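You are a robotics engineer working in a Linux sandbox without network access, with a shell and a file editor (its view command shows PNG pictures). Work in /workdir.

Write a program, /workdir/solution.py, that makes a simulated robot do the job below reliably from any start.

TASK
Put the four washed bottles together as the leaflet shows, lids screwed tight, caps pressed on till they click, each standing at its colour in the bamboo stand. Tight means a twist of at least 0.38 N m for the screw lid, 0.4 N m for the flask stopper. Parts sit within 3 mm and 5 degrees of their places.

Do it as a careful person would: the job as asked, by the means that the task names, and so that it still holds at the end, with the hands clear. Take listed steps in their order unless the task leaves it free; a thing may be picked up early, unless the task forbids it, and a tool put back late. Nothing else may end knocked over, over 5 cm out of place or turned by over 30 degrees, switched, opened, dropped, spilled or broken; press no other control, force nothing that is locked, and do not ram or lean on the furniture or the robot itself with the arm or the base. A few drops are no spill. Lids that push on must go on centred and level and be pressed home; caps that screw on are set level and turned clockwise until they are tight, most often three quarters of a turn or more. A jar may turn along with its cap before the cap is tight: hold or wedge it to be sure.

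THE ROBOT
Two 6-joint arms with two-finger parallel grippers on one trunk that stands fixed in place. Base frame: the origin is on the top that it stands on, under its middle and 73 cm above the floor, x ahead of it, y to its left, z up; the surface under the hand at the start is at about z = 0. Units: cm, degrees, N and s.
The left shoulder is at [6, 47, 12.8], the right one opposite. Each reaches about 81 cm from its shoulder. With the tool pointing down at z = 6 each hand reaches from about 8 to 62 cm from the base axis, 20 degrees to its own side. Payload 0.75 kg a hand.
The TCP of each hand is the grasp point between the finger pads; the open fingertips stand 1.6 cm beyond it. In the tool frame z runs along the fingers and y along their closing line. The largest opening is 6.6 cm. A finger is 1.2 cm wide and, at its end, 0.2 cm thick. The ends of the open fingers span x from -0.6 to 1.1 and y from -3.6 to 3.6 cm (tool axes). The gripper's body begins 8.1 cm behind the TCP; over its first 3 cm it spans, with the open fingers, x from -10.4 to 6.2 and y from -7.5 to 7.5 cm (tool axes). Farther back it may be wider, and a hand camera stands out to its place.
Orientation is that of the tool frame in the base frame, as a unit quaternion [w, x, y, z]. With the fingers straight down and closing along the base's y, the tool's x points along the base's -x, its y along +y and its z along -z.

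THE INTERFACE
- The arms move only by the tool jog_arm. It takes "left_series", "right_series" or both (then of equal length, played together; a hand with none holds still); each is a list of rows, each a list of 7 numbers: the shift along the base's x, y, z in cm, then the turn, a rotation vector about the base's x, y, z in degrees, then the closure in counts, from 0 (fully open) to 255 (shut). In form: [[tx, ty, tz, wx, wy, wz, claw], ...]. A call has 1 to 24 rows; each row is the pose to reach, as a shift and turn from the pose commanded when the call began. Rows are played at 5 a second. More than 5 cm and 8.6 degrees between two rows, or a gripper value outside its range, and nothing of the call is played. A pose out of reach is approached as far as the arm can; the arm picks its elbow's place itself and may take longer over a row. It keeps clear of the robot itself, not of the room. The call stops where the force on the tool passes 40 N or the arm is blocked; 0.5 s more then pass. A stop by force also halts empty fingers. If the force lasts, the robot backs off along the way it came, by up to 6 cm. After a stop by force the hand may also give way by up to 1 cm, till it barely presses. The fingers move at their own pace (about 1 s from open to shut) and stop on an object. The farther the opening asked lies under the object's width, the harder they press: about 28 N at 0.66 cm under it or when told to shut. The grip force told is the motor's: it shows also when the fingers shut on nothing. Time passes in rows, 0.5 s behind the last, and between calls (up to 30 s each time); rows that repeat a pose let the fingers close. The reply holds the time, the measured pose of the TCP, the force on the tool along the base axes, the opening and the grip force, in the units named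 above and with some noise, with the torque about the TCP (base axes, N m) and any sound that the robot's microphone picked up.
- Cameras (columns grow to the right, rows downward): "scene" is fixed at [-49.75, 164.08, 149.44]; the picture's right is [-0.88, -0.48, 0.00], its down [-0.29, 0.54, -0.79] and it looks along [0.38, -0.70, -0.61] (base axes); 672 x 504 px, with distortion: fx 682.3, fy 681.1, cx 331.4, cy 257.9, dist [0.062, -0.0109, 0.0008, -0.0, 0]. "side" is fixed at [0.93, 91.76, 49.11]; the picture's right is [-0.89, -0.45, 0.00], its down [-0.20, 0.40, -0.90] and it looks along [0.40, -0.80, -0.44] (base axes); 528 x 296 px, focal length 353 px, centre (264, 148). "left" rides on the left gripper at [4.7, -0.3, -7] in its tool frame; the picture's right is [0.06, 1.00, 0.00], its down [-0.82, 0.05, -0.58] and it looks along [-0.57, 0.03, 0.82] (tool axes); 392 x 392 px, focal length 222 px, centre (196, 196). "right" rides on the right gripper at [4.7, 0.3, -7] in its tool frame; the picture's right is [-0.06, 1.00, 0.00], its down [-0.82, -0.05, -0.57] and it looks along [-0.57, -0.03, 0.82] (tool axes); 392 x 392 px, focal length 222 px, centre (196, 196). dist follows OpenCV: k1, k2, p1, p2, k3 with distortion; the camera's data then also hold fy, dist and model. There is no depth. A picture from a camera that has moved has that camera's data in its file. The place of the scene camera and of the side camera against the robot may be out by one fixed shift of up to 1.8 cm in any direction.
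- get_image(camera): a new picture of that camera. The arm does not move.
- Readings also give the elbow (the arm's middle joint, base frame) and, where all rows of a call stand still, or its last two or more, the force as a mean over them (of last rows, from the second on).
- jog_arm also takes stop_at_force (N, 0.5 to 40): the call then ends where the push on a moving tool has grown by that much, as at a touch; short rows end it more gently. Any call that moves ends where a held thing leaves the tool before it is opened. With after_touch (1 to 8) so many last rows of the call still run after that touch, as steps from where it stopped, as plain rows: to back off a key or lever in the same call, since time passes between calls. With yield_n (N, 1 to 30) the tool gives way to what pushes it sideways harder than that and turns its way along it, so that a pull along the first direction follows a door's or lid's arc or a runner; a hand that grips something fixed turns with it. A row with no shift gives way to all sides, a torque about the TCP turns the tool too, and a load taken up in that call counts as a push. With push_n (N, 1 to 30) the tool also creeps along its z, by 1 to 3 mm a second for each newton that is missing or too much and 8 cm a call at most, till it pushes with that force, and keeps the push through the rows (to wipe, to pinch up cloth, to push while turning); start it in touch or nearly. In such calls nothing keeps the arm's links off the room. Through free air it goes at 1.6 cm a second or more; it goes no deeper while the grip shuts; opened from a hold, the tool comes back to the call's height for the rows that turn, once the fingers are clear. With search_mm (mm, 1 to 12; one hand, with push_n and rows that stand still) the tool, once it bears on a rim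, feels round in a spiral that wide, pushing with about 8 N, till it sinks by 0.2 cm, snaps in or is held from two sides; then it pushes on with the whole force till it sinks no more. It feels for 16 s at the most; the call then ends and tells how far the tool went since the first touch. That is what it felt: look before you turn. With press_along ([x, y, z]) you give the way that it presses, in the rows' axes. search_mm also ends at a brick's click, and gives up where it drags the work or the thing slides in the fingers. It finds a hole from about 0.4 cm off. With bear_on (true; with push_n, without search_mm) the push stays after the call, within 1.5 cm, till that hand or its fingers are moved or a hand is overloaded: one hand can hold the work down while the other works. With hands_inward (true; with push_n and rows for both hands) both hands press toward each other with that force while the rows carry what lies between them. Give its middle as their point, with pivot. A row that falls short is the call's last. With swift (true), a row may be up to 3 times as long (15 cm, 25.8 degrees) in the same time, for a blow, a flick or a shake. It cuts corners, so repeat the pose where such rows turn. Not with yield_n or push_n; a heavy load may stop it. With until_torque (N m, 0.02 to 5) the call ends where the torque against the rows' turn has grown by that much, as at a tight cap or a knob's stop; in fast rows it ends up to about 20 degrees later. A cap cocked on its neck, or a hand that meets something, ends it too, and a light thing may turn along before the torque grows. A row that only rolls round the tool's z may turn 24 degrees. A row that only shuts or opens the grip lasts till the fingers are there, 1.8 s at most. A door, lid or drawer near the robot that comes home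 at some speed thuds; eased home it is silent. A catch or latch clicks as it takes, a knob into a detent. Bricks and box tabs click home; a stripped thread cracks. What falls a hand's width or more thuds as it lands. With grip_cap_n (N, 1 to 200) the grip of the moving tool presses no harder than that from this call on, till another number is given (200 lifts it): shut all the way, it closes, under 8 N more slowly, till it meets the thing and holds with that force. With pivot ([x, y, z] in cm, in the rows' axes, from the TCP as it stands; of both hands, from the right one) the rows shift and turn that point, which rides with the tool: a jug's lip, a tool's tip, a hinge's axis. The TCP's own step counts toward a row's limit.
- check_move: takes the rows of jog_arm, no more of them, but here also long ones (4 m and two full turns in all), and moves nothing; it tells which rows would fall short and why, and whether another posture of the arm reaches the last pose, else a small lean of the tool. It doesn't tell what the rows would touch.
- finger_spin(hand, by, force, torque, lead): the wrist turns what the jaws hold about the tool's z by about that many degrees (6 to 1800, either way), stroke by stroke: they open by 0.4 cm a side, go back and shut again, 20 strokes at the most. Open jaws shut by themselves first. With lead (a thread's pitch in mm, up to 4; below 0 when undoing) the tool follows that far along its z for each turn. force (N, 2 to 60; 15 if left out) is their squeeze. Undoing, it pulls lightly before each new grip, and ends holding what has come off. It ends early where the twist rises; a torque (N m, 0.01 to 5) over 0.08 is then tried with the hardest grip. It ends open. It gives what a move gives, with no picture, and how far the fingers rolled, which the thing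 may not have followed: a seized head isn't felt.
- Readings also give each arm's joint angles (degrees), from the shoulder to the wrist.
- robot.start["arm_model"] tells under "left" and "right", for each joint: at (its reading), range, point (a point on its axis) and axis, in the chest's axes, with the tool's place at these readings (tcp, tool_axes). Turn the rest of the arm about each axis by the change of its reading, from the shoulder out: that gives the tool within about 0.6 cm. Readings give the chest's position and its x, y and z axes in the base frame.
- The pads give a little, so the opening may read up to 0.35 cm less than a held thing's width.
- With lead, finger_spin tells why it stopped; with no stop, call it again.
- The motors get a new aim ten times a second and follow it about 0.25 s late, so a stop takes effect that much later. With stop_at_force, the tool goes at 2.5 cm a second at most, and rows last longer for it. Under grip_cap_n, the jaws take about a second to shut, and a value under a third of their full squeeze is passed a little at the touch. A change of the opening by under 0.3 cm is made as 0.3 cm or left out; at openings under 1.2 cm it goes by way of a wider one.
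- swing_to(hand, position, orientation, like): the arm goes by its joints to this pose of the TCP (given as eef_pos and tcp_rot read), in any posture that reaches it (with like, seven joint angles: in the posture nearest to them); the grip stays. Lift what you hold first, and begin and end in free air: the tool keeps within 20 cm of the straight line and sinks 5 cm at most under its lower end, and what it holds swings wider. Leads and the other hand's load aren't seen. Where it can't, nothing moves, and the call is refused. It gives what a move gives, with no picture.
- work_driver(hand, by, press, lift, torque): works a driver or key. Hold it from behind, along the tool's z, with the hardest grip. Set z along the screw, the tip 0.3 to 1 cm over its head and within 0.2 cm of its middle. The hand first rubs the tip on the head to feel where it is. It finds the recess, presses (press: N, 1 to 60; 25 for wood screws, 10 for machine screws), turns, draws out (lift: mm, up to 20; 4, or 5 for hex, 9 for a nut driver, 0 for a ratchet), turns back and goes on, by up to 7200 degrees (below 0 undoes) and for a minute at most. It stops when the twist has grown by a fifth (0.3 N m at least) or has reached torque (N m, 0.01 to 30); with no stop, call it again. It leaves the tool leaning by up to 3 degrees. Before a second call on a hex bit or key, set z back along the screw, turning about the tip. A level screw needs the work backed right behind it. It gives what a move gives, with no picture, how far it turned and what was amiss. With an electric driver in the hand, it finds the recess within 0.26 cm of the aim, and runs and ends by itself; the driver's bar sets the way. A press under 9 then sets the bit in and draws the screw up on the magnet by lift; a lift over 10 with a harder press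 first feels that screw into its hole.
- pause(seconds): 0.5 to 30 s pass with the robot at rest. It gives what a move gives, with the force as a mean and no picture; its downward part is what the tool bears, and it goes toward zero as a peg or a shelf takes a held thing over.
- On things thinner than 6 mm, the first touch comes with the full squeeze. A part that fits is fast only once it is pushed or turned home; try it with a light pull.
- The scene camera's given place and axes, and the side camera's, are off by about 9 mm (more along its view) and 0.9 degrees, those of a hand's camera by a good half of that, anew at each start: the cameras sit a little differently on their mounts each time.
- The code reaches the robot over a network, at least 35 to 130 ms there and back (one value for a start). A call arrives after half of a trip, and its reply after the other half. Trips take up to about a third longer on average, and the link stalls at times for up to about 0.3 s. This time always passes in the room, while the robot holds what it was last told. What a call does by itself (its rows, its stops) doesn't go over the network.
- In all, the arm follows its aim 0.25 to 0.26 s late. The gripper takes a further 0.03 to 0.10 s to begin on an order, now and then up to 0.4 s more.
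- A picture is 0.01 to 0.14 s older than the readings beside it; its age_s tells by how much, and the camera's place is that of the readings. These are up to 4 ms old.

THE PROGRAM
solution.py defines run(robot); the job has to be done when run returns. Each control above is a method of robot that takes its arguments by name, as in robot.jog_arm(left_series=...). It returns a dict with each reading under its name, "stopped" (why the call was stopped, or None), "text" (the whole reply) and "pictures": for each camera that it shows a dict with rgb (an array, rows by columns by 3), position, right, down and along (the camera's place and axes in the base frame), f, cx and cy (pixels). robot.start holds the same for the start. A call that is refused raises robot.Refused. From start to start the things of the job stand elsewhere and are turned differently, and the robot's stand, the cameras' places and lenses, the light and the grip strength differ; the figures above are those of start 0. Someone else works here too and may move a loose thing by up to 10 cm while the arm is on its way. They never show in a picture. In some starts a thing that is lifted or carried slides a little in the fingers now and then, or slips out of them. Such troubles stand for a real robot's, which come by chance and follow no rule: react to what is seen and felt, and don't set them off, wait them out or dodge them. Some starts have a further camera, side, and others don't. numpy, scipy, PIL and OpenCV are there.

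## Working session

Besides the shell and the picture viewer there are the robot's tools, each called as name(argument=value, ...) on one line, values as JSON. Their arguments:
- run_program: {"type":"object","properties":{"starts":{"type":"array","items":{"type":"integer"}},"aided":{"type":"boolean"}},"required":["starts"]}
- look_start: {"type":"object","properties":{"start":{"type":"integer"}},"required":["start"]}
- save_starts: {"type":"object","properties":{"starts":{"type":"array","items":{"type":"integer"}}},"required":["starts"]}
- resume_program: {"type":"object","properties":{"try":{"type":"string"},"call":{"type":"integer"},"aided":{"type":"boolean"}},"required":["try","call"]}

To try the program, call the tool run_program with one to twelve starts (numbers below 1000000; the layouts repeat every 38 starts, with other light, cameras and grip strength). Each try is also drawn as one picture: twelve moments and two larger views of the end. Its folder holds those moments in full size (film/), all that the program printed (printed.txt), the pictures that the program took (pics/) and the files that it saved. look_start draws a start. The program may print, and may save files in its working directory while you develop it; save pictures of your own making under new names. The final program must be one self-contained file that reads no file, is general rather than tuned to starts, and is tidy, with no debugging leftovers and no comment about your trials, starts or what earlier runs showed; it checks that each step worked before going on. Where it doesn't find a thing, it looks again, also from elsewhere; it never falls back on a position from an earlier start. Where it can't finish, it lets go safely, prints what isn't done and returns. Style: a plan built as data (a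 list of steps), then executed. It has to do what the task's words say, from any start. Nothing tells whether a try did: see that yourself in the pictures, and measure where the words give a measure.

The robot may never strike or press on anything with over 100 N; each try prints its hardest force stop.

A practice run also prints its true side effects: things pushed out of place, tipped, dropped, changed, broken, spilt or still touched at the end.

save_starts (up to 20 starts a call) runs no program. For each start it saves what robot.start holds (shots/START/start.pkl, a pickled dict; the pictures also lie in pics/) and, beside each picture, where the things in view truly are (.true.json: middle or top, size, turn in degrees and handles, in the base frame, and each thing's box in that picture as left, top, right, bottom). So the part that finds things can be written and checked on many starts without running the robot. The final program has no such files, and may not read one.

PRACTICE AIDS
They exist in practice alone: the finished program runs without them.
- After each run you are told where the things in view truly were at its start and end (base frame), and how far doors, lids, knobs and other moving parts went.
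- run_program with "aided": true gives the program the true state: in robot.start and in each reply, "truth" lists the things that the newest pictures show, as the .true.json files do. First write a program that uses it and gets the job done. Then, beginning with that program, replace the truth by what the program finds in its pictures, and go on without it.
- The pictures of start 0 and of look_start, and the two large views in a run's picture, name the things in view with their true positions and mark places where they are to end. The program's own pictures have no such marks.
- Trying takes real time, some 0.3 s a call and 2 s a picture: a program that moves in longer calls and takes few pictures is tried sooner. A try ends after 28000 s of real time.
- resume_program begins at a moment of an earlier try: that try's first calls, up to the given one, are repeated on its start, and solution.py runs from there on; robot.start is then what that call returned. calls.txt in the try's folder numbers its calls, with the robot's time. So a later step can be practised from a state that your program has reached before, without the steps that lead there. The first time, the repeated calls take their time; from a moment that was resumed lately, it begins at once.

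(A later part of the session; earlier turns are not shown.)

```bash
cd /workdir && wc -l src/*.py dev/*.py && cat src/00_head.py src/10_kin.py src/20_things.py
```

```text
    15 src/00_head.py
   170 src/10_kin.py
   197 src/20_things.py
   397 src/30_see.py
   127 src/35_find.py
   123 src/40_arm.py
   212 src/50_plan.py
   217 src/60_eyes.py
   167 src/70_hands.py
   296 src/80_job.py
    71 dev/base.py
    18 dev/cal2.py
    11 dev/cu.py
    17 dev/data.py
    61 dev/fing.py
    41 dev/fitk.py
    71 dev/harness.py
    31 dev/lib.py
    14 dev/montage.py
    12 dev/plot.py
    16 dev/rec.py
    12 dev/rect.py
    32 dev/shapes.py
    37 dev/shfit.py
     7 dev/show.py
    18 dev/stiff.py
    19 dev/tcal.py
    30 dev/tfind.py
    39 dev/tleaf.py
    28 dev/tour.py
    84 dev/vis0.py
    88 dev/wrap.py
  2678 total
"""Puts the four washed bottles together in the bamboo stand, in the order of the leaflet.

Units are cm, degrees and N. Both hand cameras are calibrated on the things on the table, every
part is found and measured in their pictures, and each step is checked before the next begins.
"""
import math
import re
from dataclasses import dataclass, field, replace

import cv2
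import numpy as np
from scipy.sparse.csgraph import dijkstra
from scipy.spatial.transform import Rotation


# --------------------------------------------------------------------------- geometry

UP = np.array([0.0, 0.0, 1.0])
SIDES = {"left": -1, "right": 1}
SHOULDER = {"left": np.array([6.0, 47.0, 12.8]), "right": np.array([6.0, -47.0, 12.8])}
UPPER_ARM, UPPER_BEND, FOREARM, HAND = math.hypot(30, 6), math.degrees(math.atan2(6, 30)), 30.0, 19.97
JOINT_LOW = np.array([-170.0, -100.0, 22.0, -100.0, -100.0, -165.0])
JOINT_HIGH = np.array([170.0, 69.0, 174.0, 100.0, 122.0, 165.0])
OPEN = 6.6
TIP = np.array([0.22, 0.0, 1.3])  # the point between the pads that does the gripping, tool frame


def unit(v):
    return v / np.maximum(np.linalg.norm(v, axis=-1, keepdims=True), 1e-12)


def spin(vector):
    """Rotation matrices of rotation vectors in degrees."""
    return Rotation.from_rotvec(np.asarray(vector, float), degrees=True).as_matrix()


def spin_of(matrix):
    return Rotation.from_matrix(matrix).as_rotvec(degrees=True)


def about(axis, degrees):
    """Rotation matrices about the x (0), y (1) or z (2) axis."""
    angle = np.radians(degrees)
    i, j = (axis + 1) % 3, (axis + 2) % 3
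    matrix = np.zeros(np.shape(angle) + (3, 3))
    matrix[..., axis, axis] = 1
    matrix[..., i, i] = matrix[..., j, j] = np.cos(angle)
    matrix[..., j, i] = np.sin(angle)
    matrix[..., i, j] = -np.sin(angle)
    return matrix


def rotate(matrix, vector):
    return np.einsum("...ij,...j->...i", matrix, vector)


def tool_axes(yaw, tilt=0.0, roll=0.0):
    """Fingers down, leaning by tilt towards the heading yaw, then rolled about themselves."""
    return about(2, yaw) @ about(1, 180 - np.asarray(tilt, float)) @ about(2, roll)


def lean(axes):
    """Degrees between a frame's z and the vertical."""
    return math.degrees(math.acos(min(1.0, abs(axes[2, 2]))))


def bearing(axes):
    """The yaw of a tool that closes along a level line."""
    return math.degrees(math.atan2(-axes[0, 1], axes[1, 1]))


def heading(side, point):
    offset = np.asarray(point)[..., :2] - SHOULDER[side][:2]
    return np.degrees(np.arctan2(offset[..., 1], offset[..., 0]))


def forward(side, q):
    """TCP, tool axes, elbow and wrist of the ideal arm."""
    q, sign = np.asarray(q, float), SIDES[side]
    axes = about(2, sign * q[..., 0])
    elbow = SHOULDER[side] + (axes @ about(1, q[..., 1] + UPPER_BEND))[..., 2] * UPPER_ARM
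    axes = axes @ about(1, q[..., 1] + q[..., 2])
    wrist = elbow + axes[..., 2] * FOREARM
    axes = axes @ about(2, sign * q[..., 3]) @ about(1, q[..., 4]) @ about(2, sign * q[..., 5])
    return wrist + axes[..., 2] * HAND, axes, elbow, wrist


def inverse(side, tcp, axes):
    """Joints of the ideal arm with the forearm rolled least; NaN where out of reach."""
    sign = SIDES[side]
    wrist = np.asarray(tcp) - axes[..., 2] * HAND - SHOULDER[side]
    cosine = ((wrist ** 2).sum(-1) - UPPER_ARM ** 2 - FOREARM ** 2) / (2 * UPPER_ARM * FOREARM)
    bend = np.arccos(np.clip(cosine, -1, 1))
    swing = np.degrees(np.arctan2(wrist[..., 1], wrist[..., 0]))
    lift = np.degrees(np.arctan2(np.hypot(wrist[..., 0], wrist[..., 1]), wrist[..., 2])
                      - np.arctan2(FOREARM * np.sin(bend), UPPER_ARM + FOREARM * np.cos(bend)))
    bend = np.degrees(bend)
    rest = np.swapaxes(about(2, swing) @ about(1, lift + bend), -1, -2) @ axes
    way = np.where(rest[..., 0, 2] < 0, -1.0, 1.0)
    q = np.stack([sign * swing, lift - UPPER_BEND, bend + UPPER_BEND,
                  sign * np.degrees(np.arctan2(way * rest[..., 1, 2], way * rest[..., 0, 2])),
                  way * np.degrees(np.arccos(np.clip(rest[..., 2, 2], -1, 1))),
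                  sign * np.degrees(np.arctan2(way * rest[..., 2, 1], -way * rest[..., 2, 0]))], -1)
    return np.where((np.abs(cosine) < 1)[..., None], q, np.nan)


def in_range(q):
    return ((q >= JOINT_LOW) & (q <= JOINT_HIGH)).all(-1)


def slopes(pose_of, x, step=0.01):
    """A pose (point, axes) and its 6 x n derivative (cm, degrees) by the vector x."""
    points, axes = pose_of(x + np.vstack([np.zeros(len(x)), step * np.eye(len(x))]))[:2]
    change = np.hstack([points[1:] - points[0], spin_of(axes[1:] @ axes[0].T)])
    return points[0], axes[0], change.T / step


def difference(point, axes, from_point, from_axes):
    return np.r_[point - from_point, spin_of(axes @ from_axes.T)]


class Model:
    """Where one arm's tool and camera truly are, given its joint readings.

    The errors are: six joint offsets, three sags under gravity, the tilt and shift of the arm's
    foot, and the shift and turn of the camera on its mount.
    """
    SPREAD = np.array([1.5, 1.5, 1.5, 3, 3, 3, .4, .4, .4, .25, .25, .2, .2, .2, .35, .35, .5, .35, .35, .35])

    def __init__(self, side):
        self.side = side
        self.error = np.zeros(20)
        self.prior, self.prior_weight = np.zeros(20), np.diag(self.SPREAD ** -2.0)
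        mirror = -SIDES[side]
        self.lens = np.array([4.72, -0.285 * mirror, -7.03])
        self.lens_axes = Rotation.from_matrix(np.array([[.0605 * mirror, .998, 0], [-.8165, .0495 * mirror, -.575],
                                                        [-.574, .035 * mirror, .818]]).T).as_matrix()

    def offsets(self, q, error):
        forearm = np.sin(np.radians(q[..., 1] + q[..., 2]))
        upper = np.sin(np.radians(q[..., 1] + UPPER_BEND))
        hand = np.sin(np.radians(q[..., 1] + q[..., 2] + q[..., 4]))
        nil = np.zeros_like(hand * error[..., 0])
        return error[..., :6] + np.stack([nil, error[..., 6] * (upper + 0.6 * forearm - 1),
                                          error[..., 7] * (forearm + 0.4 * hand - 1), nil,
                                          error[..., 8] * hand, nil], -1)

    def foot(self, error):
        return about(0, error[..., 9]) @ about(1, error[..., 10]), SHOULDER[self.side] + error[..., 11:14]

    def tool(self, q, error=None):
        error = self.error if error is None else error
        tcp, axes, elbow, wrist = forward(self.side, q + self.offsets(q, error))
        tilt, origin = self.foot(error)
        return rotate(tilt, tcp - SHOULDER[self.side]) + origin, tilt @ axes, elbow, wrist

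    def mount(self, error=None):
        error = self.error if error is None else error
        return self.lens + error[..., 14:17], spin(error[..., 17:20]) @ self.lens_axes

    def camera(self, q, error=None):
        tcp, axes = self.tool(q, error)[:2]
        lens, lens_axes = self.mount(error)
        return tcp + rotate(axes, lens), axes @ lens_axes

    def joints(self, tcp, axes):
        """Readings that bring the tool near this true pose."""
        q = inverse(self.side, np.asarray(tcp) - self.error[11:14], axes)
        return q - self.offsets(q, self.error)

    def refine(self, q, point, goal, axes, yaw_weight=0.05):
        """Readings near q that put a point of the tool frame at goal, with these tool axes."""
        def pose_of(joints):
            tcp, tool = self.tool(joints)[:2]
            return tcp + tool @ point, tool

        weight = np.array([10, 10, 10, 1, 1, yaw_weight])
        for _ in range(6):
            at, tool, slope = slopes(pose_of, q)
            slope, miss = slope * weight[:, None], difference(goal, axes, at, tool) * weight
            step = np.linalg.solve(slope.T @ slope + 0.001 * np.eye(6), slope.T @ miss)
            q = q + step * min(1, 10 / max(np.abs(step).max(), 1e-9))
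            if np.abs(step).max() < 0.02:
                break
        return q
# --------------------------------------------------------------------------- the things and their shapes

def ring(radius, height, count, x=0.0, y=0.0):
    """Points and tangents of a level circle."""
    angle = (np.arange(count) + 0.5) * 2 * np.pi / count
    cos, sin = np.cos(angle), np.sin(angle)
    return np.c_[x + radius * cos, y + radius * sin, np.full(count, height)], np.c_[-sin, cos, np.zeros(count)]


def stroke(a, b, count, margin=0.15):
    """Points and tangents of a straight edge."""
    a, b = np.array(a, float), np.array(b, float)
    return a + (b - a) * np.linspace(margin, 1 - margin, count)[:, None], np.tile(unit(b - a), (count, 1))


def joined(edges):
    return np.vstack([edge[0] for edge in edges]), np.vstack([edge[1] for edge in edges])


class Turned:
    """A solid of revolution: its outer profile and bore as (radius, height), and the circles that show."""

    def __init__(self, outer, bore=(), rings=(), grip=0.0):
        self.outer, self.bore, self.rings = np.array(outer, float), np.array(bore, float), list(rings)
        self.radius, self.height = self.outer.max(0)
        self.grip = grip  # how far down the fingertips reach when they take it
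        self.width = 2 * self.radius_at(np.linspace(grip, self.height - 0.01, 20)).max()

    def radius_at(self, height):
        return np.interp(height, self.outer[:, 1] + 1e-6 * np.arange(len(self.outer)), self.outer[:, 0], 0, 0)

    def outline(self, eye, spacing):
        edges = [ring(r, z, int(np.clip(2 * np.pi * r / spacing, 10, 56))) for r, z in self.rings]
        bearing, away = math.atan2(eye[1], eye[0]), math.hypot(eye[0], eye[1])
        for (r0, z0), (r1, z1) in zip(self.outer, self.outer[1:]):
            if z1 - z0 > max(0.45, 0.7 * abs(r1 - r0)):
                cosine = (r0 + (r1 - r0) / (z1 - z0) * (eye[2] - z0)) / max(away, 1e-6)
                count = int(np.clip((z1 - z0) * away / np.linalg.norm(eye - [0, 0, z0]) / spacing, 1, 14))
                for angle in bearing + np.array([-1, 1]) * math.acos(cosine) if abs(cosine) < 0.97 else ():
                    cos, sin = math.cos(angle), math.sin(angle)
                    edges.append(stroke([r0 * cos, r0 * sin, z0], [r1 * cos, r1 * sin, z1], count, 0.5 / count))
        return joined(edges)

    def hides(self, points, eye, margin):
        """Whether the solid, grown by margin, lies between these points and the eye."""
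        ray = eye - points
        square = np.maximum((ray[:, :2] ** 2).sum(1), 1e-9)
        middle = -(points[:, :2] * ray[:, :2]).sum(1) / square
        half = np.sqrt(np.maximum(middle ** 2 - ((points[:, :2] ** 2).sum(1) - (self.radius + abs(margin)) ** 2) / square, 0))
        rise = np.where(np.abs(ray[:, 2]) < 1e-6, 1e-6, ray[:, 2])
        ends = np.sort(np.c_[(-margin - points[:, 2]) / rise, (self.height + margin - points[:, 2]) / rise], 1)
        first = np.maximum(np.maximum(middle - half, ends[:, 0]), 0)
        last = np.minimum(np.minimum(middle + half, ends[:, 1]), 1)
        probe = points[:, None] + np.linspace(first, last, 26).T[:, 1:-1, None] * ray[:, None]
        radius, height = np.hypot(probe[..., 0], probe[..., 1]), np.clip(probe[..., 2], 1e-3, self.height - 1e-3)
        solid = radius < np.minimum(self.radius_at(height - 0.02 * (margin < 0)), self.radius_at(height)) + margin
        if len(self.bore) and margin < 0:
            solid &= radius > np.interp(height, self.bore[:, 1], self.bore[:, 0], -1) - margin
        return solid.any(1) & (last > first)


class StandShape:
    """The bamboo stand; x runs along it from the green hole to the yellow one."""
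    HALF = np.array([18.5, 4.7])
    radius, height = 19.1, 3.4
    FLOOR, MARK_Y = 0.8, -3.745
    HOLES = {"green": (-13.5, 2.915), "blue": (-4.5, 3.015), "red": (4.5, 3.015), "yellow": (13.5, 2.815)}

    def hole(self, colour):
        return np.array([self.HOLES[colour][0], 0.31, self.FLOOR])

    def outline(self, eye, spacing):
        (length, width), top, edges = self.HALF, self.height, []
        for x, radius in self.HOLES.values():
            edges.append(ring(radius, top, 36, x, 0.31))
            points, tangents = ring(radius, 0.87, 22, x, 0.31)
            mouth = points + (eye - points) * (top - 0.87) / max(eye[2] - 0.87, 3)
            seen = np.hypot(mouth[:, 0] - x, mouth[:, 1] - 0.31) < radius - 0.5
            edges.append((points[seen], tangents[seen]))
            for way in (-1, 1):
                y = self.MARK_Y + 0.54 * way
                edges.append(stroke((x - 2.195, y, top), (x + 2.195, y, top), 5))
                edges.append(stroke((x + 2.195 * way, -4.285, top), (x + 2.195 * way, -3.205, top), 2, 0.35))
        for way in (-1, 1):
            edges.append(stroke((-length, way * width, top), (length, way * width, top), 26, 0.06))
            edges.append(stroke((way * length, -width, top), (way * length, width, top), 8, 0.2))
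        return joined(edges)

    def hides(self, points, eye, margin):
        if margin < 0:
            return np.zeros(len(points), bool)
        part = np.clip((self.height + margin - points[:, 2]) / np.maximum(eye[2] - points[:, 2], 1e-3), 0, 1)
        probe = points[:, None] + (part[:, None] * np.linspace(0, 1, 6))[..., None] * (eye - points)[:, None]
        return (np.abs(probe[..., :2]) < self.HALF + margin).all(-1).any(1) & (part > 0)


def bottle(radius, height, neck, bore):
    """A bottle with a band round its middle, gripped by its neck."""
    band, shoulder = radius + 0.04, height - 2.28
    return Turned([(radius - 0.2, 0), (radius, 0.2), (radius, 6.9), (band, 6.9), (band, 11.1), (radius, 11.1),
                   (radius, shoulder), (neck, height - 1.65), (neck, height)], [(bore, 0.4), (bore, height)],
                  [(neck, height), (bore, height), (band, 6.9), (band, 11.1), (radius - 0.05, 0.05), (radius - 0.02, shoulder)],
                  grip=height - 1.3)


def basket(radius, height, foot, taper):
    """A tapered cup that hangs by its flange, and is gripped by it."""
    collar, bore, body, flange = radius - 0.26, radius - 0.55, radius - 0.35, height - 1.2
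    return Turned([(foot, 0), (body, taper), (body, flange), (radius, flange), (radius, height - 1), (collar, height - 1),
                   (collar, height)], [(foot - 0.3, 0.3), (bore, taper), (bore, height)],
                  [(collar, height), (bore, height), (radius, height - 1), (radius, flange), (foot, 0)], grip=max(flange - 0.7, 0.85))


def plug(radius, height, body, foot):
    """An insert with a flat top, gripped by its knob."""
    flange, top = height - 1.6, height - 1.4
    return Turned([(foot, 0), (body, 0.6), (body, flange), (radius, flange), (radius, top), (0.6, top), (0.6, height)], (),
                  [(0.57, height - 0.03), (radius, top), (radius, flange), (foot, 0)], grip=height - 1.15)


def lid(radius, height):
    top = height - 1.52
    return Turned([(radius, 0), (radius, top - 0.06), (radius - 0.06, top), (1.11, top), (1.11, height)],
                  [(0.79, 0), (0.79, height)], [(1.11, height), (0.79, height), (radius - 0.02, top - 0.02), (radius, 0)], grip=0.6)


def cap(radius, height, rounding, grip):
    return Turned([(radius, 0), (radius, height - rounding), (radius - rounding, height)], (),
                  [(radius - 0.3 * rounding, height - 0.3 * rounding), (radius, 0)], grip=grip)


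class Ball(Turned):
    def __init__(self, radius, height):
        angles = np.radians([19, 50, 75, 105, 130, 161])
        super().__init__(np.c_[radius * np.sin(angles), (height / 2 - radius * np.cos(angles)).clip(0, height)], grip=0.9)

    def outline(self, eye, spacing):
        middle = self.height / 2 * UP
        away, way = np.linalg.norm(eye - middle), unit(eye - middle)
        across = unit(np.cross(way, [0.01, 0, 1]))
        frame, sunk = np.array([across, np.cross(way, across), way]), self.radius ** 2 / away
        points, tangents = ring(math.sqrt(self.radius ** 2 - sunk ** 2) + 0.03, sunk, int(np.clip(12 / spacing, 12, 48)))
        return middle + points @ frame, tangents @ frame


# name: colour, shape
PARTS = {
    "tea flask": ("red", bottle(2.9, 16.5, 2.1, 1.9)),
    "mixer bottle": ("blue", bottle(2.9, 15.0, 2.5, 2.25)),
    "infuser bottle": ("green", bottle(2.8, 16.0, 2.4, 2.15)),
    "filter bottle": ("yellow", bottle(2.7, 17.0, 2.3, 2.05)),
    "fruit basket": ("green", basket(2.35, 9.7, 1.68, 6.5)),
    "filter holder": ("yellow", basket(2.25, 8.2, 1.52, 5.5)),
    "blue lid": ("blue", lid(2.9, 4.4)),
    "green lid": ("green", lid(2.8, 4.6)),
    "yellow lid": ("yellow", lid(2.7, 4.6)),
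    "red cup": ("red", cap(2.95, 3.6, 0.25, 1.0)),
    "strainer": ("blue", basket(2.45, 2.6, 1.75, 0.6)),
    "blue cap": ("blue", cap(1.55, 1.9, 0.1, 0.5)),
    "green cap": ("green", cap(1.55, 1.9, 0.1, 0.5)),
    "yellow cap": ("yellow", cap(1.55, 1.9, 0.1, 0.5)),
    "stopper": ("black", cap(2.5, 2.9, 0.05, 0.6)),
    "carbon filter": ("black", plug(1.9, 5.2, 1.5, 1.25)),
    "tea basket": ("plain", basket(2.05, 7.2, 1.35, 4.8)),
    "pip sieve": ("plain", plug(2.1, 2.5, 1.6, 1.38)),
    "wire ball": ("plain", Ball(1.9, 3.6)),
}


@dataclass(eq=False)
class Thing:
    name: str
    colour: str
    shape: object
    at: np.ndarray = None  # the middle of its foot; None until it is found
    axes: np.ndarray = field(default_factory=lambda: np.eye(3))
    base: "Thing" = None  # what it has been put on or into

    def bottle(self):
        """The lowest part of the stack that it belongs to."""
        return self.base.bottle() if self.base and self.base.base else self

    def top(self):
        return self.to_world([0, 0, self.shape.height])

    def to_world(self, points):
        return np.asarray(points) @ self.axes.T + self.at

    def to_own(self, points):
        return (np.asarray(points) - self.at) @ self.axes

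    def shift(self, step, pivot):
        """Moves it by a shift and a turn (six numbers) about pivot."""
        turn = spin(step[3:])
        self.at, self.axes = pivot + turn @ (self.at - pivot) + step[:3], turn @ self.axes
```

```bash
cd /workdir && cat src/40_arm.py src/50_plan.py
```

```text
# --------------------------------------------------------------------------- driving an arm

class Arm:
    """One arm: its readings, and moves that allow for the friction in its soft joints."""

    def __init__(self, robot, side):
        self.robot, self.side, self.model = robot, side, Model(side)
        self.claw, self.held = 0, None
        self.read(robot.start)
        self.lag, self.lag_known = self.band(self.q, 0), False

    def read(self, reply):
        """Takes the readings of a reply; the joints are sharpened by the finer reading of the TCP."""
        def value(name):
            return np.array(reply[f"{self.side}_{name}"], float)

        told, rot = np.delete(value("joint angles"), 2), value("tcp_rot")
        weight = 1 / np.repeat([0.015, 0.08], 3)
        tcp, axes, slope = slopes(lambda q: forward(self.side, q), told)
        miss = difference(value("eef_pos"), Rotation.from_quat(np.roll(rot, -1)).as_matrix(), tcp, axes) * weight
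        slope = slope * weight[:, None]
        self.q = told + np.linalg.solve(slope.T @ slope + np.eye(6) / 0.035 ** 2, slope.T @ miss)
        self.width, self.squeeze = float(value("gripper_width")), float(value("finger_force"))
        self.force, self.torque = value("contact_force"), value("torque")
        self.stopped, self.text = reply.get("stopped"), reply.get("text", "")

    def pose(self):
        return self.model.tool(self.q)[:2]

    def band(self, q, way):
        """By how much the command must lead each joint that moves this way (-1 to 1)."""
        lever = np.linalg.norm((forward(self.side, q)[3] - SHOULDER[self.side])[:2])
        middle = np.array([0, -0.027 * lever, -0.3, 0, -0.14, 0.05])
        return middle + way * np.array([0.18, 0.4 + 0.015 * lever, 0.45, 0.2, 0.28, 0.2])

    def play(self, path, **options):
        """Sends up to 24 joint vectors as the rows of one call. True if it ran to its end."""
        start, way, last = self.q, np.zeros(6), self.q
        origin, origin_axes = forward(self.side, start + self.lag)[:2]
        rows, at, at_axes = [], origin, origin_axes
        for q in path:
            way, last = np.clip(way + (q - last) / np.array([.2, .1, .12, .3, .3, .3]), -1, 1), q
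            aim = q + self.band(q, way)
            tcp, axes = forward(self.side, aim)[:2]
            step = difference(tcp, axes, at, at_axes)
            pieces = int(max(np.linalg.norm(step[:3]) / 4.9, np.linalg.norm(step[3:]) / 8.4)) + 1
            for part in np.arange(1, pieces + 1) / pieces:
                rows.append(difference(at + step[:3] * part, spin(step[3:] * part) @ at_axes, origin, origin_axes))
            at, at_axes = tcp, axes
        self.jog(rows[:24], **options)
        if self.stopped or options or len(rows) > 24:
            self.forget_lag(start)
        else:
            self.learn_lag(aim - self.q, way, start)
        return not self.stopped

    def jog(self, rows, **options):
        series = [[float(x) for x in row] + [int(self.claw)] for row in rows]
        self.read(self.robot.jog_arm(**{self.side + "_series": series}, **options))

    def forget_lag(self, start):
        self.lag, self.lag_known = self.band(self.q, np.clip((self.q - start) / 0.5, -1, 1) * 0.5), False

    def learn_lag(self, lag, way, start):
        moved = (np.abs(way) > 0.9) & (np.abs(self.q - start) > 0.15)
        far = np.abs(self.q - start).max() > 15 or not self.lag_known
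        usual = self.band(self.q, way)
        gain = np.where(moved, 0.8 if far else np.array([.4, .8, .5, .4, .4, .4]), np.array([.3, 0, 0, .3, .3, .3]))
        self.lag = np.clip(lag + gain * (usual - lag), self.band(self.q, -1) - 0.15, self.band(self.q, 1) + 0.15)
        self.lag_known = True

    def follow(self, corners, pace=3.4):
        """Goes by straight lines in joint space through these corners, easing in and out."""
        knots = np.vstack([self.q, *corners])
        dense = np.vstack([np.linspace(a, b, 25)[:-1] for a, b in zip(knots, knots[1:])] + [knots[-1]])
        tcp, axes = forward(self.side, dense)[:2]
        turned = np.linalg.norm(spin_of(axes[1:] @ np.swapaxes(axes[:-1], 1, 2)), axis=1)
        cost = np.max([np.linalg.norm(np.diff(tcp, axis=0), axis=1) / pace, turned / (2.1 * pace),
                       np.abs(np.diff(dense, axis=0)).max(1) / (2.6 * pace)], axis=0)
        along = np.r_[0, np.cumsum(cost)]
        ease = min(1.5, along[-1])
        count = int(math.ceil(along[-1] + ease + 1e-6))
        speed = np.minimum(np.minimum(np.arange(1, count + 1), np.arange(count, 0, -1)) / 2.5, 1)
        marks = np.cumsum(speed) / speed.sum() * along[-1]
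        path = np.stack([np.interp(marks, along, dense[:, j]) for j in range(6)], 1)
        return all(self.play(piece) for piece in np.array_split(path, math.ceil(count / 21)))

    def reach(self, point, goal, axes, pace=2.5):
        """Takes a point of the tool frame along a straight line to goal."""
        tcp, now = self.pose()
        at, q, corners = tcp + now @ point, self.q, []
        turn = spin_of(axes @ now.T)
        count = int(max(np.linalg.norm(goal - at) / 3, np.linalg.norm(turn) / 15)) + 1
        for part in np.arange(1, count + 1) / count:
            q = self.model.refine(q, point, at + (goal - at) * part, spin(turn * part) @ now)
            corners.append(q)
        return self.follow(corners, pace)

    def settle(self, point, goal, axes, within=0.08, height=0.15, tries=7):
        """Corrects until a point of the tool frame is at goal; the last bit is left to the wrist."""
        for _ in range(tries):
            tcp, now = self.pose()
            miss = difference(goal, axes, tcp + now @ point, now)
            side, level = np.linalg.norm(miss[:2]), np.linalg.norm(miss[3:5])
            if side < within and abs(miss[2]) < height and level < 1.0:
                return True
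            if side < 0.25 and abs(miss[2]) < height and level < 0.7:
                def pose_of(q):
                    at, tool = self.model.tool(q)[:2]
                    return at + tool @ point, tool

                slope = slopes(pose_of, self.q)[2][:2, 3:5]
                q = self.q.copy()
                q[3:5] += np.linalg.solve(slope.T @ slope + 0.002 * np.eye(2), slope.T @ miss[:2])
            else:
                q = self.model.refine(self.q, point, goal, axes)
            if not self.play([q]):
                break
        return False

    def set_width(self, width, **options):
        self.claw = int(round(255 * (1 - np.clip(width, 0, OPEN) / OPEN)))
        self.jog([np.zeros(6)], **options)
# --------------------------------------------------------------------------- keeping clear of things

# Balls (x, y, z, radius) in the tool frame that cover one finger, measured from its pad, and the gripper's body.
FINGER = np.array([[.22, .1, 1.2, .55], [.1, .45, .2, .9], [0, .9, -1.5, 1.5], [-.2, 1.4, -4, 2.3], [0, 1.5, -6.6, 2.6]])
BODY = np.array([[0, -5.4, -9.8, 2.6], [0, -2, -9.8, 2.8], [0, 2, -9.8, 2.8], [0, 5.4, -9.8, 2.6], [4.2, 0, -8.9, 2.5],
                 [4, 0, -12, 2.7], [0, 0, -13.5, 4], [0, 0, -17.5, 4.2], [0, 0, -21, 4.6], [-4.5, 0, -12.5, 3],
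                 [-8, -2, -12.5, 3], [-8, 2, -12.5, 3], [-8, -2, -15.5, 3], [-8, 2, -15.5, 3]])
# Upright cylinders (x, y, radius, height) of the robot itself: the camera post and the arms' feet.
TRUNK = [(-1, -1.5, 6.5, 70)] + [(6, y, r, h) for y in (-47, 47) for r, h in ((10, 2.5), (6, 16))]
# The robot keeps this box round its gripper's body out of these cylinders round its shoulders.
CASE = np.array([(x, y, -9.5) for x in (6.2, -2, -10.4) for y in (-7.5, -3.75, 0, 3.75, 7.5)])
GUARDS = [(6, y, 8, 20) for y in (-47, 47)]


@dataclass
class Hold:
    """A thing in the fingers and its pose in the tool frame."""
    thing: Thing
    at: np.ndarray
    axes: np.ndarray
    share: float  # of its outline that was found in the last picture

    @classmethod
    def of(cls, thing, tcp, tool, share=0.85):
        return cls(thing, (thing.at - tcp) @ tool, tool.T @ thing.axes, share)

    def upright(self, tool):
        """The tool axes nearest to these with which the thing is upright."""
        return spin(np.degrees(np.cross(tool @ self.axes[:, 2], UP))) @ tool

    def carry(self, tcp, tool):
        self.thing.at, self.thing.axes = tcp + tool @ self.at, tool @ self.axes

    def balls(self):
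        shape = self.thing.shape
        points = np.vstack([ring(max(shape.radius_at(z) - 0.3, 0), z, 7)[0]
                            for z in np.linspace(0.35, shape.height - 0.35, int(shape.height / 3) + 2)])
        return np.c_[points @ self.axes.T + self.at, np.full(len(points), 0.35)]


def outside(*gaps):
    """Distance from a convex body, given how far a point lies beyond each of its faces."""
    gaps = np.stack(np.broadcast_arrays(*gaps))
    return np.linalg.norm(np.maximum(gaps, 0), axis=0) + np.minimum(gaps.max(0), 0)


def arm_balls(model, q, width, hold=None):
    """Centres (poses x balls x 3) and radii of the balls that cover an arm; the last seven are its links."""
    fingers = [FINGER * [1, way, 1, 1] + [0, way * width / 2, 0, 0] for way in (-1, 1)]
    balls = np.vstack(fingers + [BODY] + ([hold.balls()] if hold else []))
    tcp, axes, elbow, wrist = model.tool(np.atleast_2d(q))
    links = [wrist + (elbow - wrist) * part for part in (0.2, 0.4, 0.6, 0.8, 1)]
    links += [elbow + (SHOULDER[model.side] - elbow) * part for part in (0.25, 0.5)]
    centres = np.concatenate([balls[:, :3] @ np.swapaxes(axes, 1, 2) + tcp[:, None], np.stack(links, 1)], 1)
    return centres, np.r_[balls[:, 3], np.full(7, 4.5)]


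class Room:
    """What stands on the table, and ways for an arm between it all."""

    def __init__(self, arms, things):
        self.arms, self.things = arms, things
        self.leaflet = None  # the middle of its lower edge, and its axes with x pointing behind it
        self.clutter = []  # upright cylinders round whatever else was seen
        self.span = (-57.0, 57.0)
        self.rng = np.random.default_rng(1)

    def standing(self):
        held = [arm.held.thing for arm in self.arms if arm.held]
        return [thing for thing in self.things if thing.at is not None and thing not in held]

    def add_clutter(self, cloud):
        """Marks groups of spots above the table that belong to nothing known."""
        cloud = cloud[(cloud[:, 2] > 1.5) & (cloud[:, 2] < 18) & (cloud[:, 0] > 45) & (cloud[:, 0] < 78) & (np.abs(cloud[:, 1]) < 75)]
        cloud = cloud[self.distance(cloud) > 2.5] if len(cloud) else cloud
        cloud = cloud[(np.linalg.norm(cloud[:, None] - cloud, axis=-1) < 3).sum(1) > 5]
        for x, y, z in cloud[np.argsort(-cloud[:, 2])]:
            if self.from_posts(np.array([x, y, z]), self.clutter) > 0:
                self.clutter.append((x, y, 1.5, z + 1))

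    def behind_leaflet(self, points):
        if self.leaflet is None:
            return np.full(points.shape[:-1], 99.0)
        depth, along, height = np.moveaxis((points - self.leaflet[0]) @ self.leaflet[1], -1, 0)
        return outside(np.abs(along) - 21.5, np.maximum(height * 0.5 - depth * 0.866, height - 27), depth - 24)

    def bodies(self, ignore=()):
        """Sets of points whose hulls cover all that is known to be in the way of a look at the table."""
        bodies = [hull_points(thing) for thing in self.things if thing.at is not None and thing not in ignore]
        bodies += [post_points(*post) for post in TRUNK]
        if self.leaflet is not None:
            side = [(-0.8, 0), (15, 27.5), (24, 0)]
            bodies.append([(x, y, z) for x, z in side for y in (-22, 22)] @ self.leaflet[1].T + self.leaflet[0])
        return bodies

    def free_places(self, middle, reach, spacing, ignore=()):
        """A grid of the places on the table, round middle, where a thing could stand."""
        steps = np.arange(-reach, reach + 0.01, spacing)
        places = np.stack(np.meshgrid(middle[0] + steps, middle[1] + steps, [0.0]), -1).reshape(-1, 3)
        away = np.min([np.linalg.norm(places[:, :2] - shoulder[:2], axis=1) for shoulder in SHOULDER.values()], 0)
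        places = places[(places[:, 0] > -4) & (places[:, 0] < 77) & (np.abs(places[:, 1]) < 85) & (away < 76)]
        return places[np.minimum(self.distance(places + UP, ignore), self.from_posts(places + UP, TRUNK)) > 1]

    def distance(self, points, ignore=()):
        """From points to the nearest thing on the table."""
        nearest = self.behind_leaflet(points)
        low, high = points.reshape(-1, 3).min(0) - 6, points.reshape(-1, 3).max(0) + 6
        for thing in self.standing():
            shape = thing.shape
            if thing in ignore or np.linalg.norm(np.clip(thing.at, low, high) - thing.at) > shape.radius + shape.height:
                continue
            x, y, z = np.moveaxis(thing.to_own(points), -1, 0)
            level = np.abs(z - shape.height / 2) - shape.height / 2
            if isinstance(shape, StandShape):
                nearest = np.minimum(nearest, outside(np.abs(x) - shape.HALF[0], np.abs(y) - shape.HALF[1], level))
            else:
                nearest = np.minimum(nearest, outside(np.hypot(x, y) - shape.radius, level))
        return np.minimum(nearest, self.from_posts(points, self.clutter))

    @staticmethod
    def from_posts(points, posts):
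        if not len(posts):
            return np.full(points.shape[:-1], 99.0)
        x, y, radius, height = np.transpose(posts)
        points = points[..., None]
        return outside(np.hypot(points[..., 0, :] - x, points[..., 1, :] - y) - radius, points[..., 2, :] - height).min(-1)

    def clearance(self, arm, q, width=None, hold=None, ignore=(), floor=0.0):
        """For each pose, the least gap between the arm (with what it holds) and the room."""
        centres, radii = arm_balls(arm.model, q, arm.width if width is None else width, hold)
        gaps = self.distance(centres, [*ignore, hold.thing] if hold else ignore)
        gaps = np.min([gaps, centres[..., 2] - floor, 81 - centres[..., 0],
                       centres[..., 1] - self.span[0] + 5, self.span[1] + 5 - centres[..., 1]], 0)
        gaps[:, :-7] = np.minimum(gaps[:, :-7], self.from_posts(centres[:, :-7], TRUNK))
        tcp, axes = arm.model.tool(np.atleast_2d(q))[:2]
        return np.minimum((gaps - radii).min(1), self.from_posts(CASE @ np.swapaxes(axes, 1, 2) + tcp[:, None], GUARDS).min(1))

    def apart(self, arm, q):
        """For each pose, the least gap to the other arm."""
        other = self.arms[1 - self.arms.index(arm)]
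        centres, radii = arm_balls(arm.model, q, arm.width, arm.held)
        theirs, sizes = arm_balls(other.model, other.q, other.width, other.held)
        if np.abs(centres[..., 1] - theirs[0, :, 1].mean()).min() > 35:
            return np.full(len(centres), 99.0)
        return (np.linalg.norm(centres[:, :, None] - theirs[0], axis=-1) - radii[:, None] - sizes).min((1, 2)) - 1

    def waypoints(self, arm, start, goal):
        """Poses that a way from start to goal may lead through: near its ends, and all over the table."""
        tcp, axes = arm.model.tool(np.array([start, goal]))[:2]
        rng, count, side = self.rng, 260, arm.side
        end = rng.integers(2, size=count)
        near = np.arange(count) < count * 0.55
        offsets = rng.normal(size=(count, 3)) * rng.uniform(0, 9, (count, 1))
        offsets[:, 2] = rng.uniform(0, 22, count)
        offsets[:24, :2] = 0
        between = tcp[0] + (tcp[1] - tcp[0]) * rng.random((count, 1)) + rng.normal(size=(count, 3)) * 12
        between[:, 2] = rng.uniform(tcp[:, 2].min(), 38, count)
        points = np.where(near[:, None], tcp[end] + offsets, between)
        swing = about(2, heading(side, points) - heading(side, tcp)[end])
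        tools = swing @ axes[end]
        if not arm.held:
            tools[~near] = tool_axes(heading(side, points[~near]), rng.uniform(0, 30, (~near).sum()))
        q = arm.model.joints(points, tools)
        return q[in_range(q)]

    def route(self, arm, goal, margin=1.8):
        """Corners of a way in joint space from where the arm is to goal, or None."""
        start, hold = arm.q, arm.held
        ends = arm.model.tool(np.array([start, goal]))[0]

        def gaps(q):
            return np.minimum(self.clearance(arm, q, hold=hold), self.apart(arm, q))

        def is_clear(q):
            tcp, axes = arm.model.tool(q)[:2]
            needed = (slack + 0.3 * np.linalg.norm(tcp[:, None] - ends, axis=-1)).min(1).clip(None, margin)
            upright = (axes @ hold.axes)[:, 2, 2] > upright_enough if hold else True
            return (gaps(q) >= needed) & upright

        def length(a, b):
            lever = np.array([0.8, 0.8, 0.6, 0.3, 0.35, 0.15])
            return np.linalg.norm((a - b) * lever, axis=-1)

        def passable(a, b):
            return is_clear(np.linspace(a, b, int(length(a, b) / 2) + 3)[1:-1]).all()

        slack = gaps(np.array([start, goal])) - 0.15
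        if hold:
            upright_enough = min(0.975, (arm.model.tool(np.array([start, goal]))[1] @ hold.axes)[:, 2, 2].min() - 0.01)
        if passable(start, goal):
            return [goal]
        nodes = self.waypoints(arm, start, goal)
        nodes = np.vstack([start, goal, nodes[is_clear(nodes)]])
        costs, passed = length(nodes[:, None], nodes) + 4, set()
        costs[0, 1] = costs[1, 0] = np.inf
        for _ in range(400):
            before = dijkstra(costs, indices=0, return_predecessors=True)[1]
            if before[1] < 0:
                return None
            way = [1]
            while way[0]:
                way.insert(0, before[way[0]])
            for a, b in sorted(zip(way, way[1:]), key=min):
                if (a, b) not in passed and not passable(nodes[a], nodes[b]):
                    costs[a, b] = costs[b, a] = np.inf
                    break
                passed.add((a, b))
            else:
                return list(nodes[way[1:]])
        return None
```

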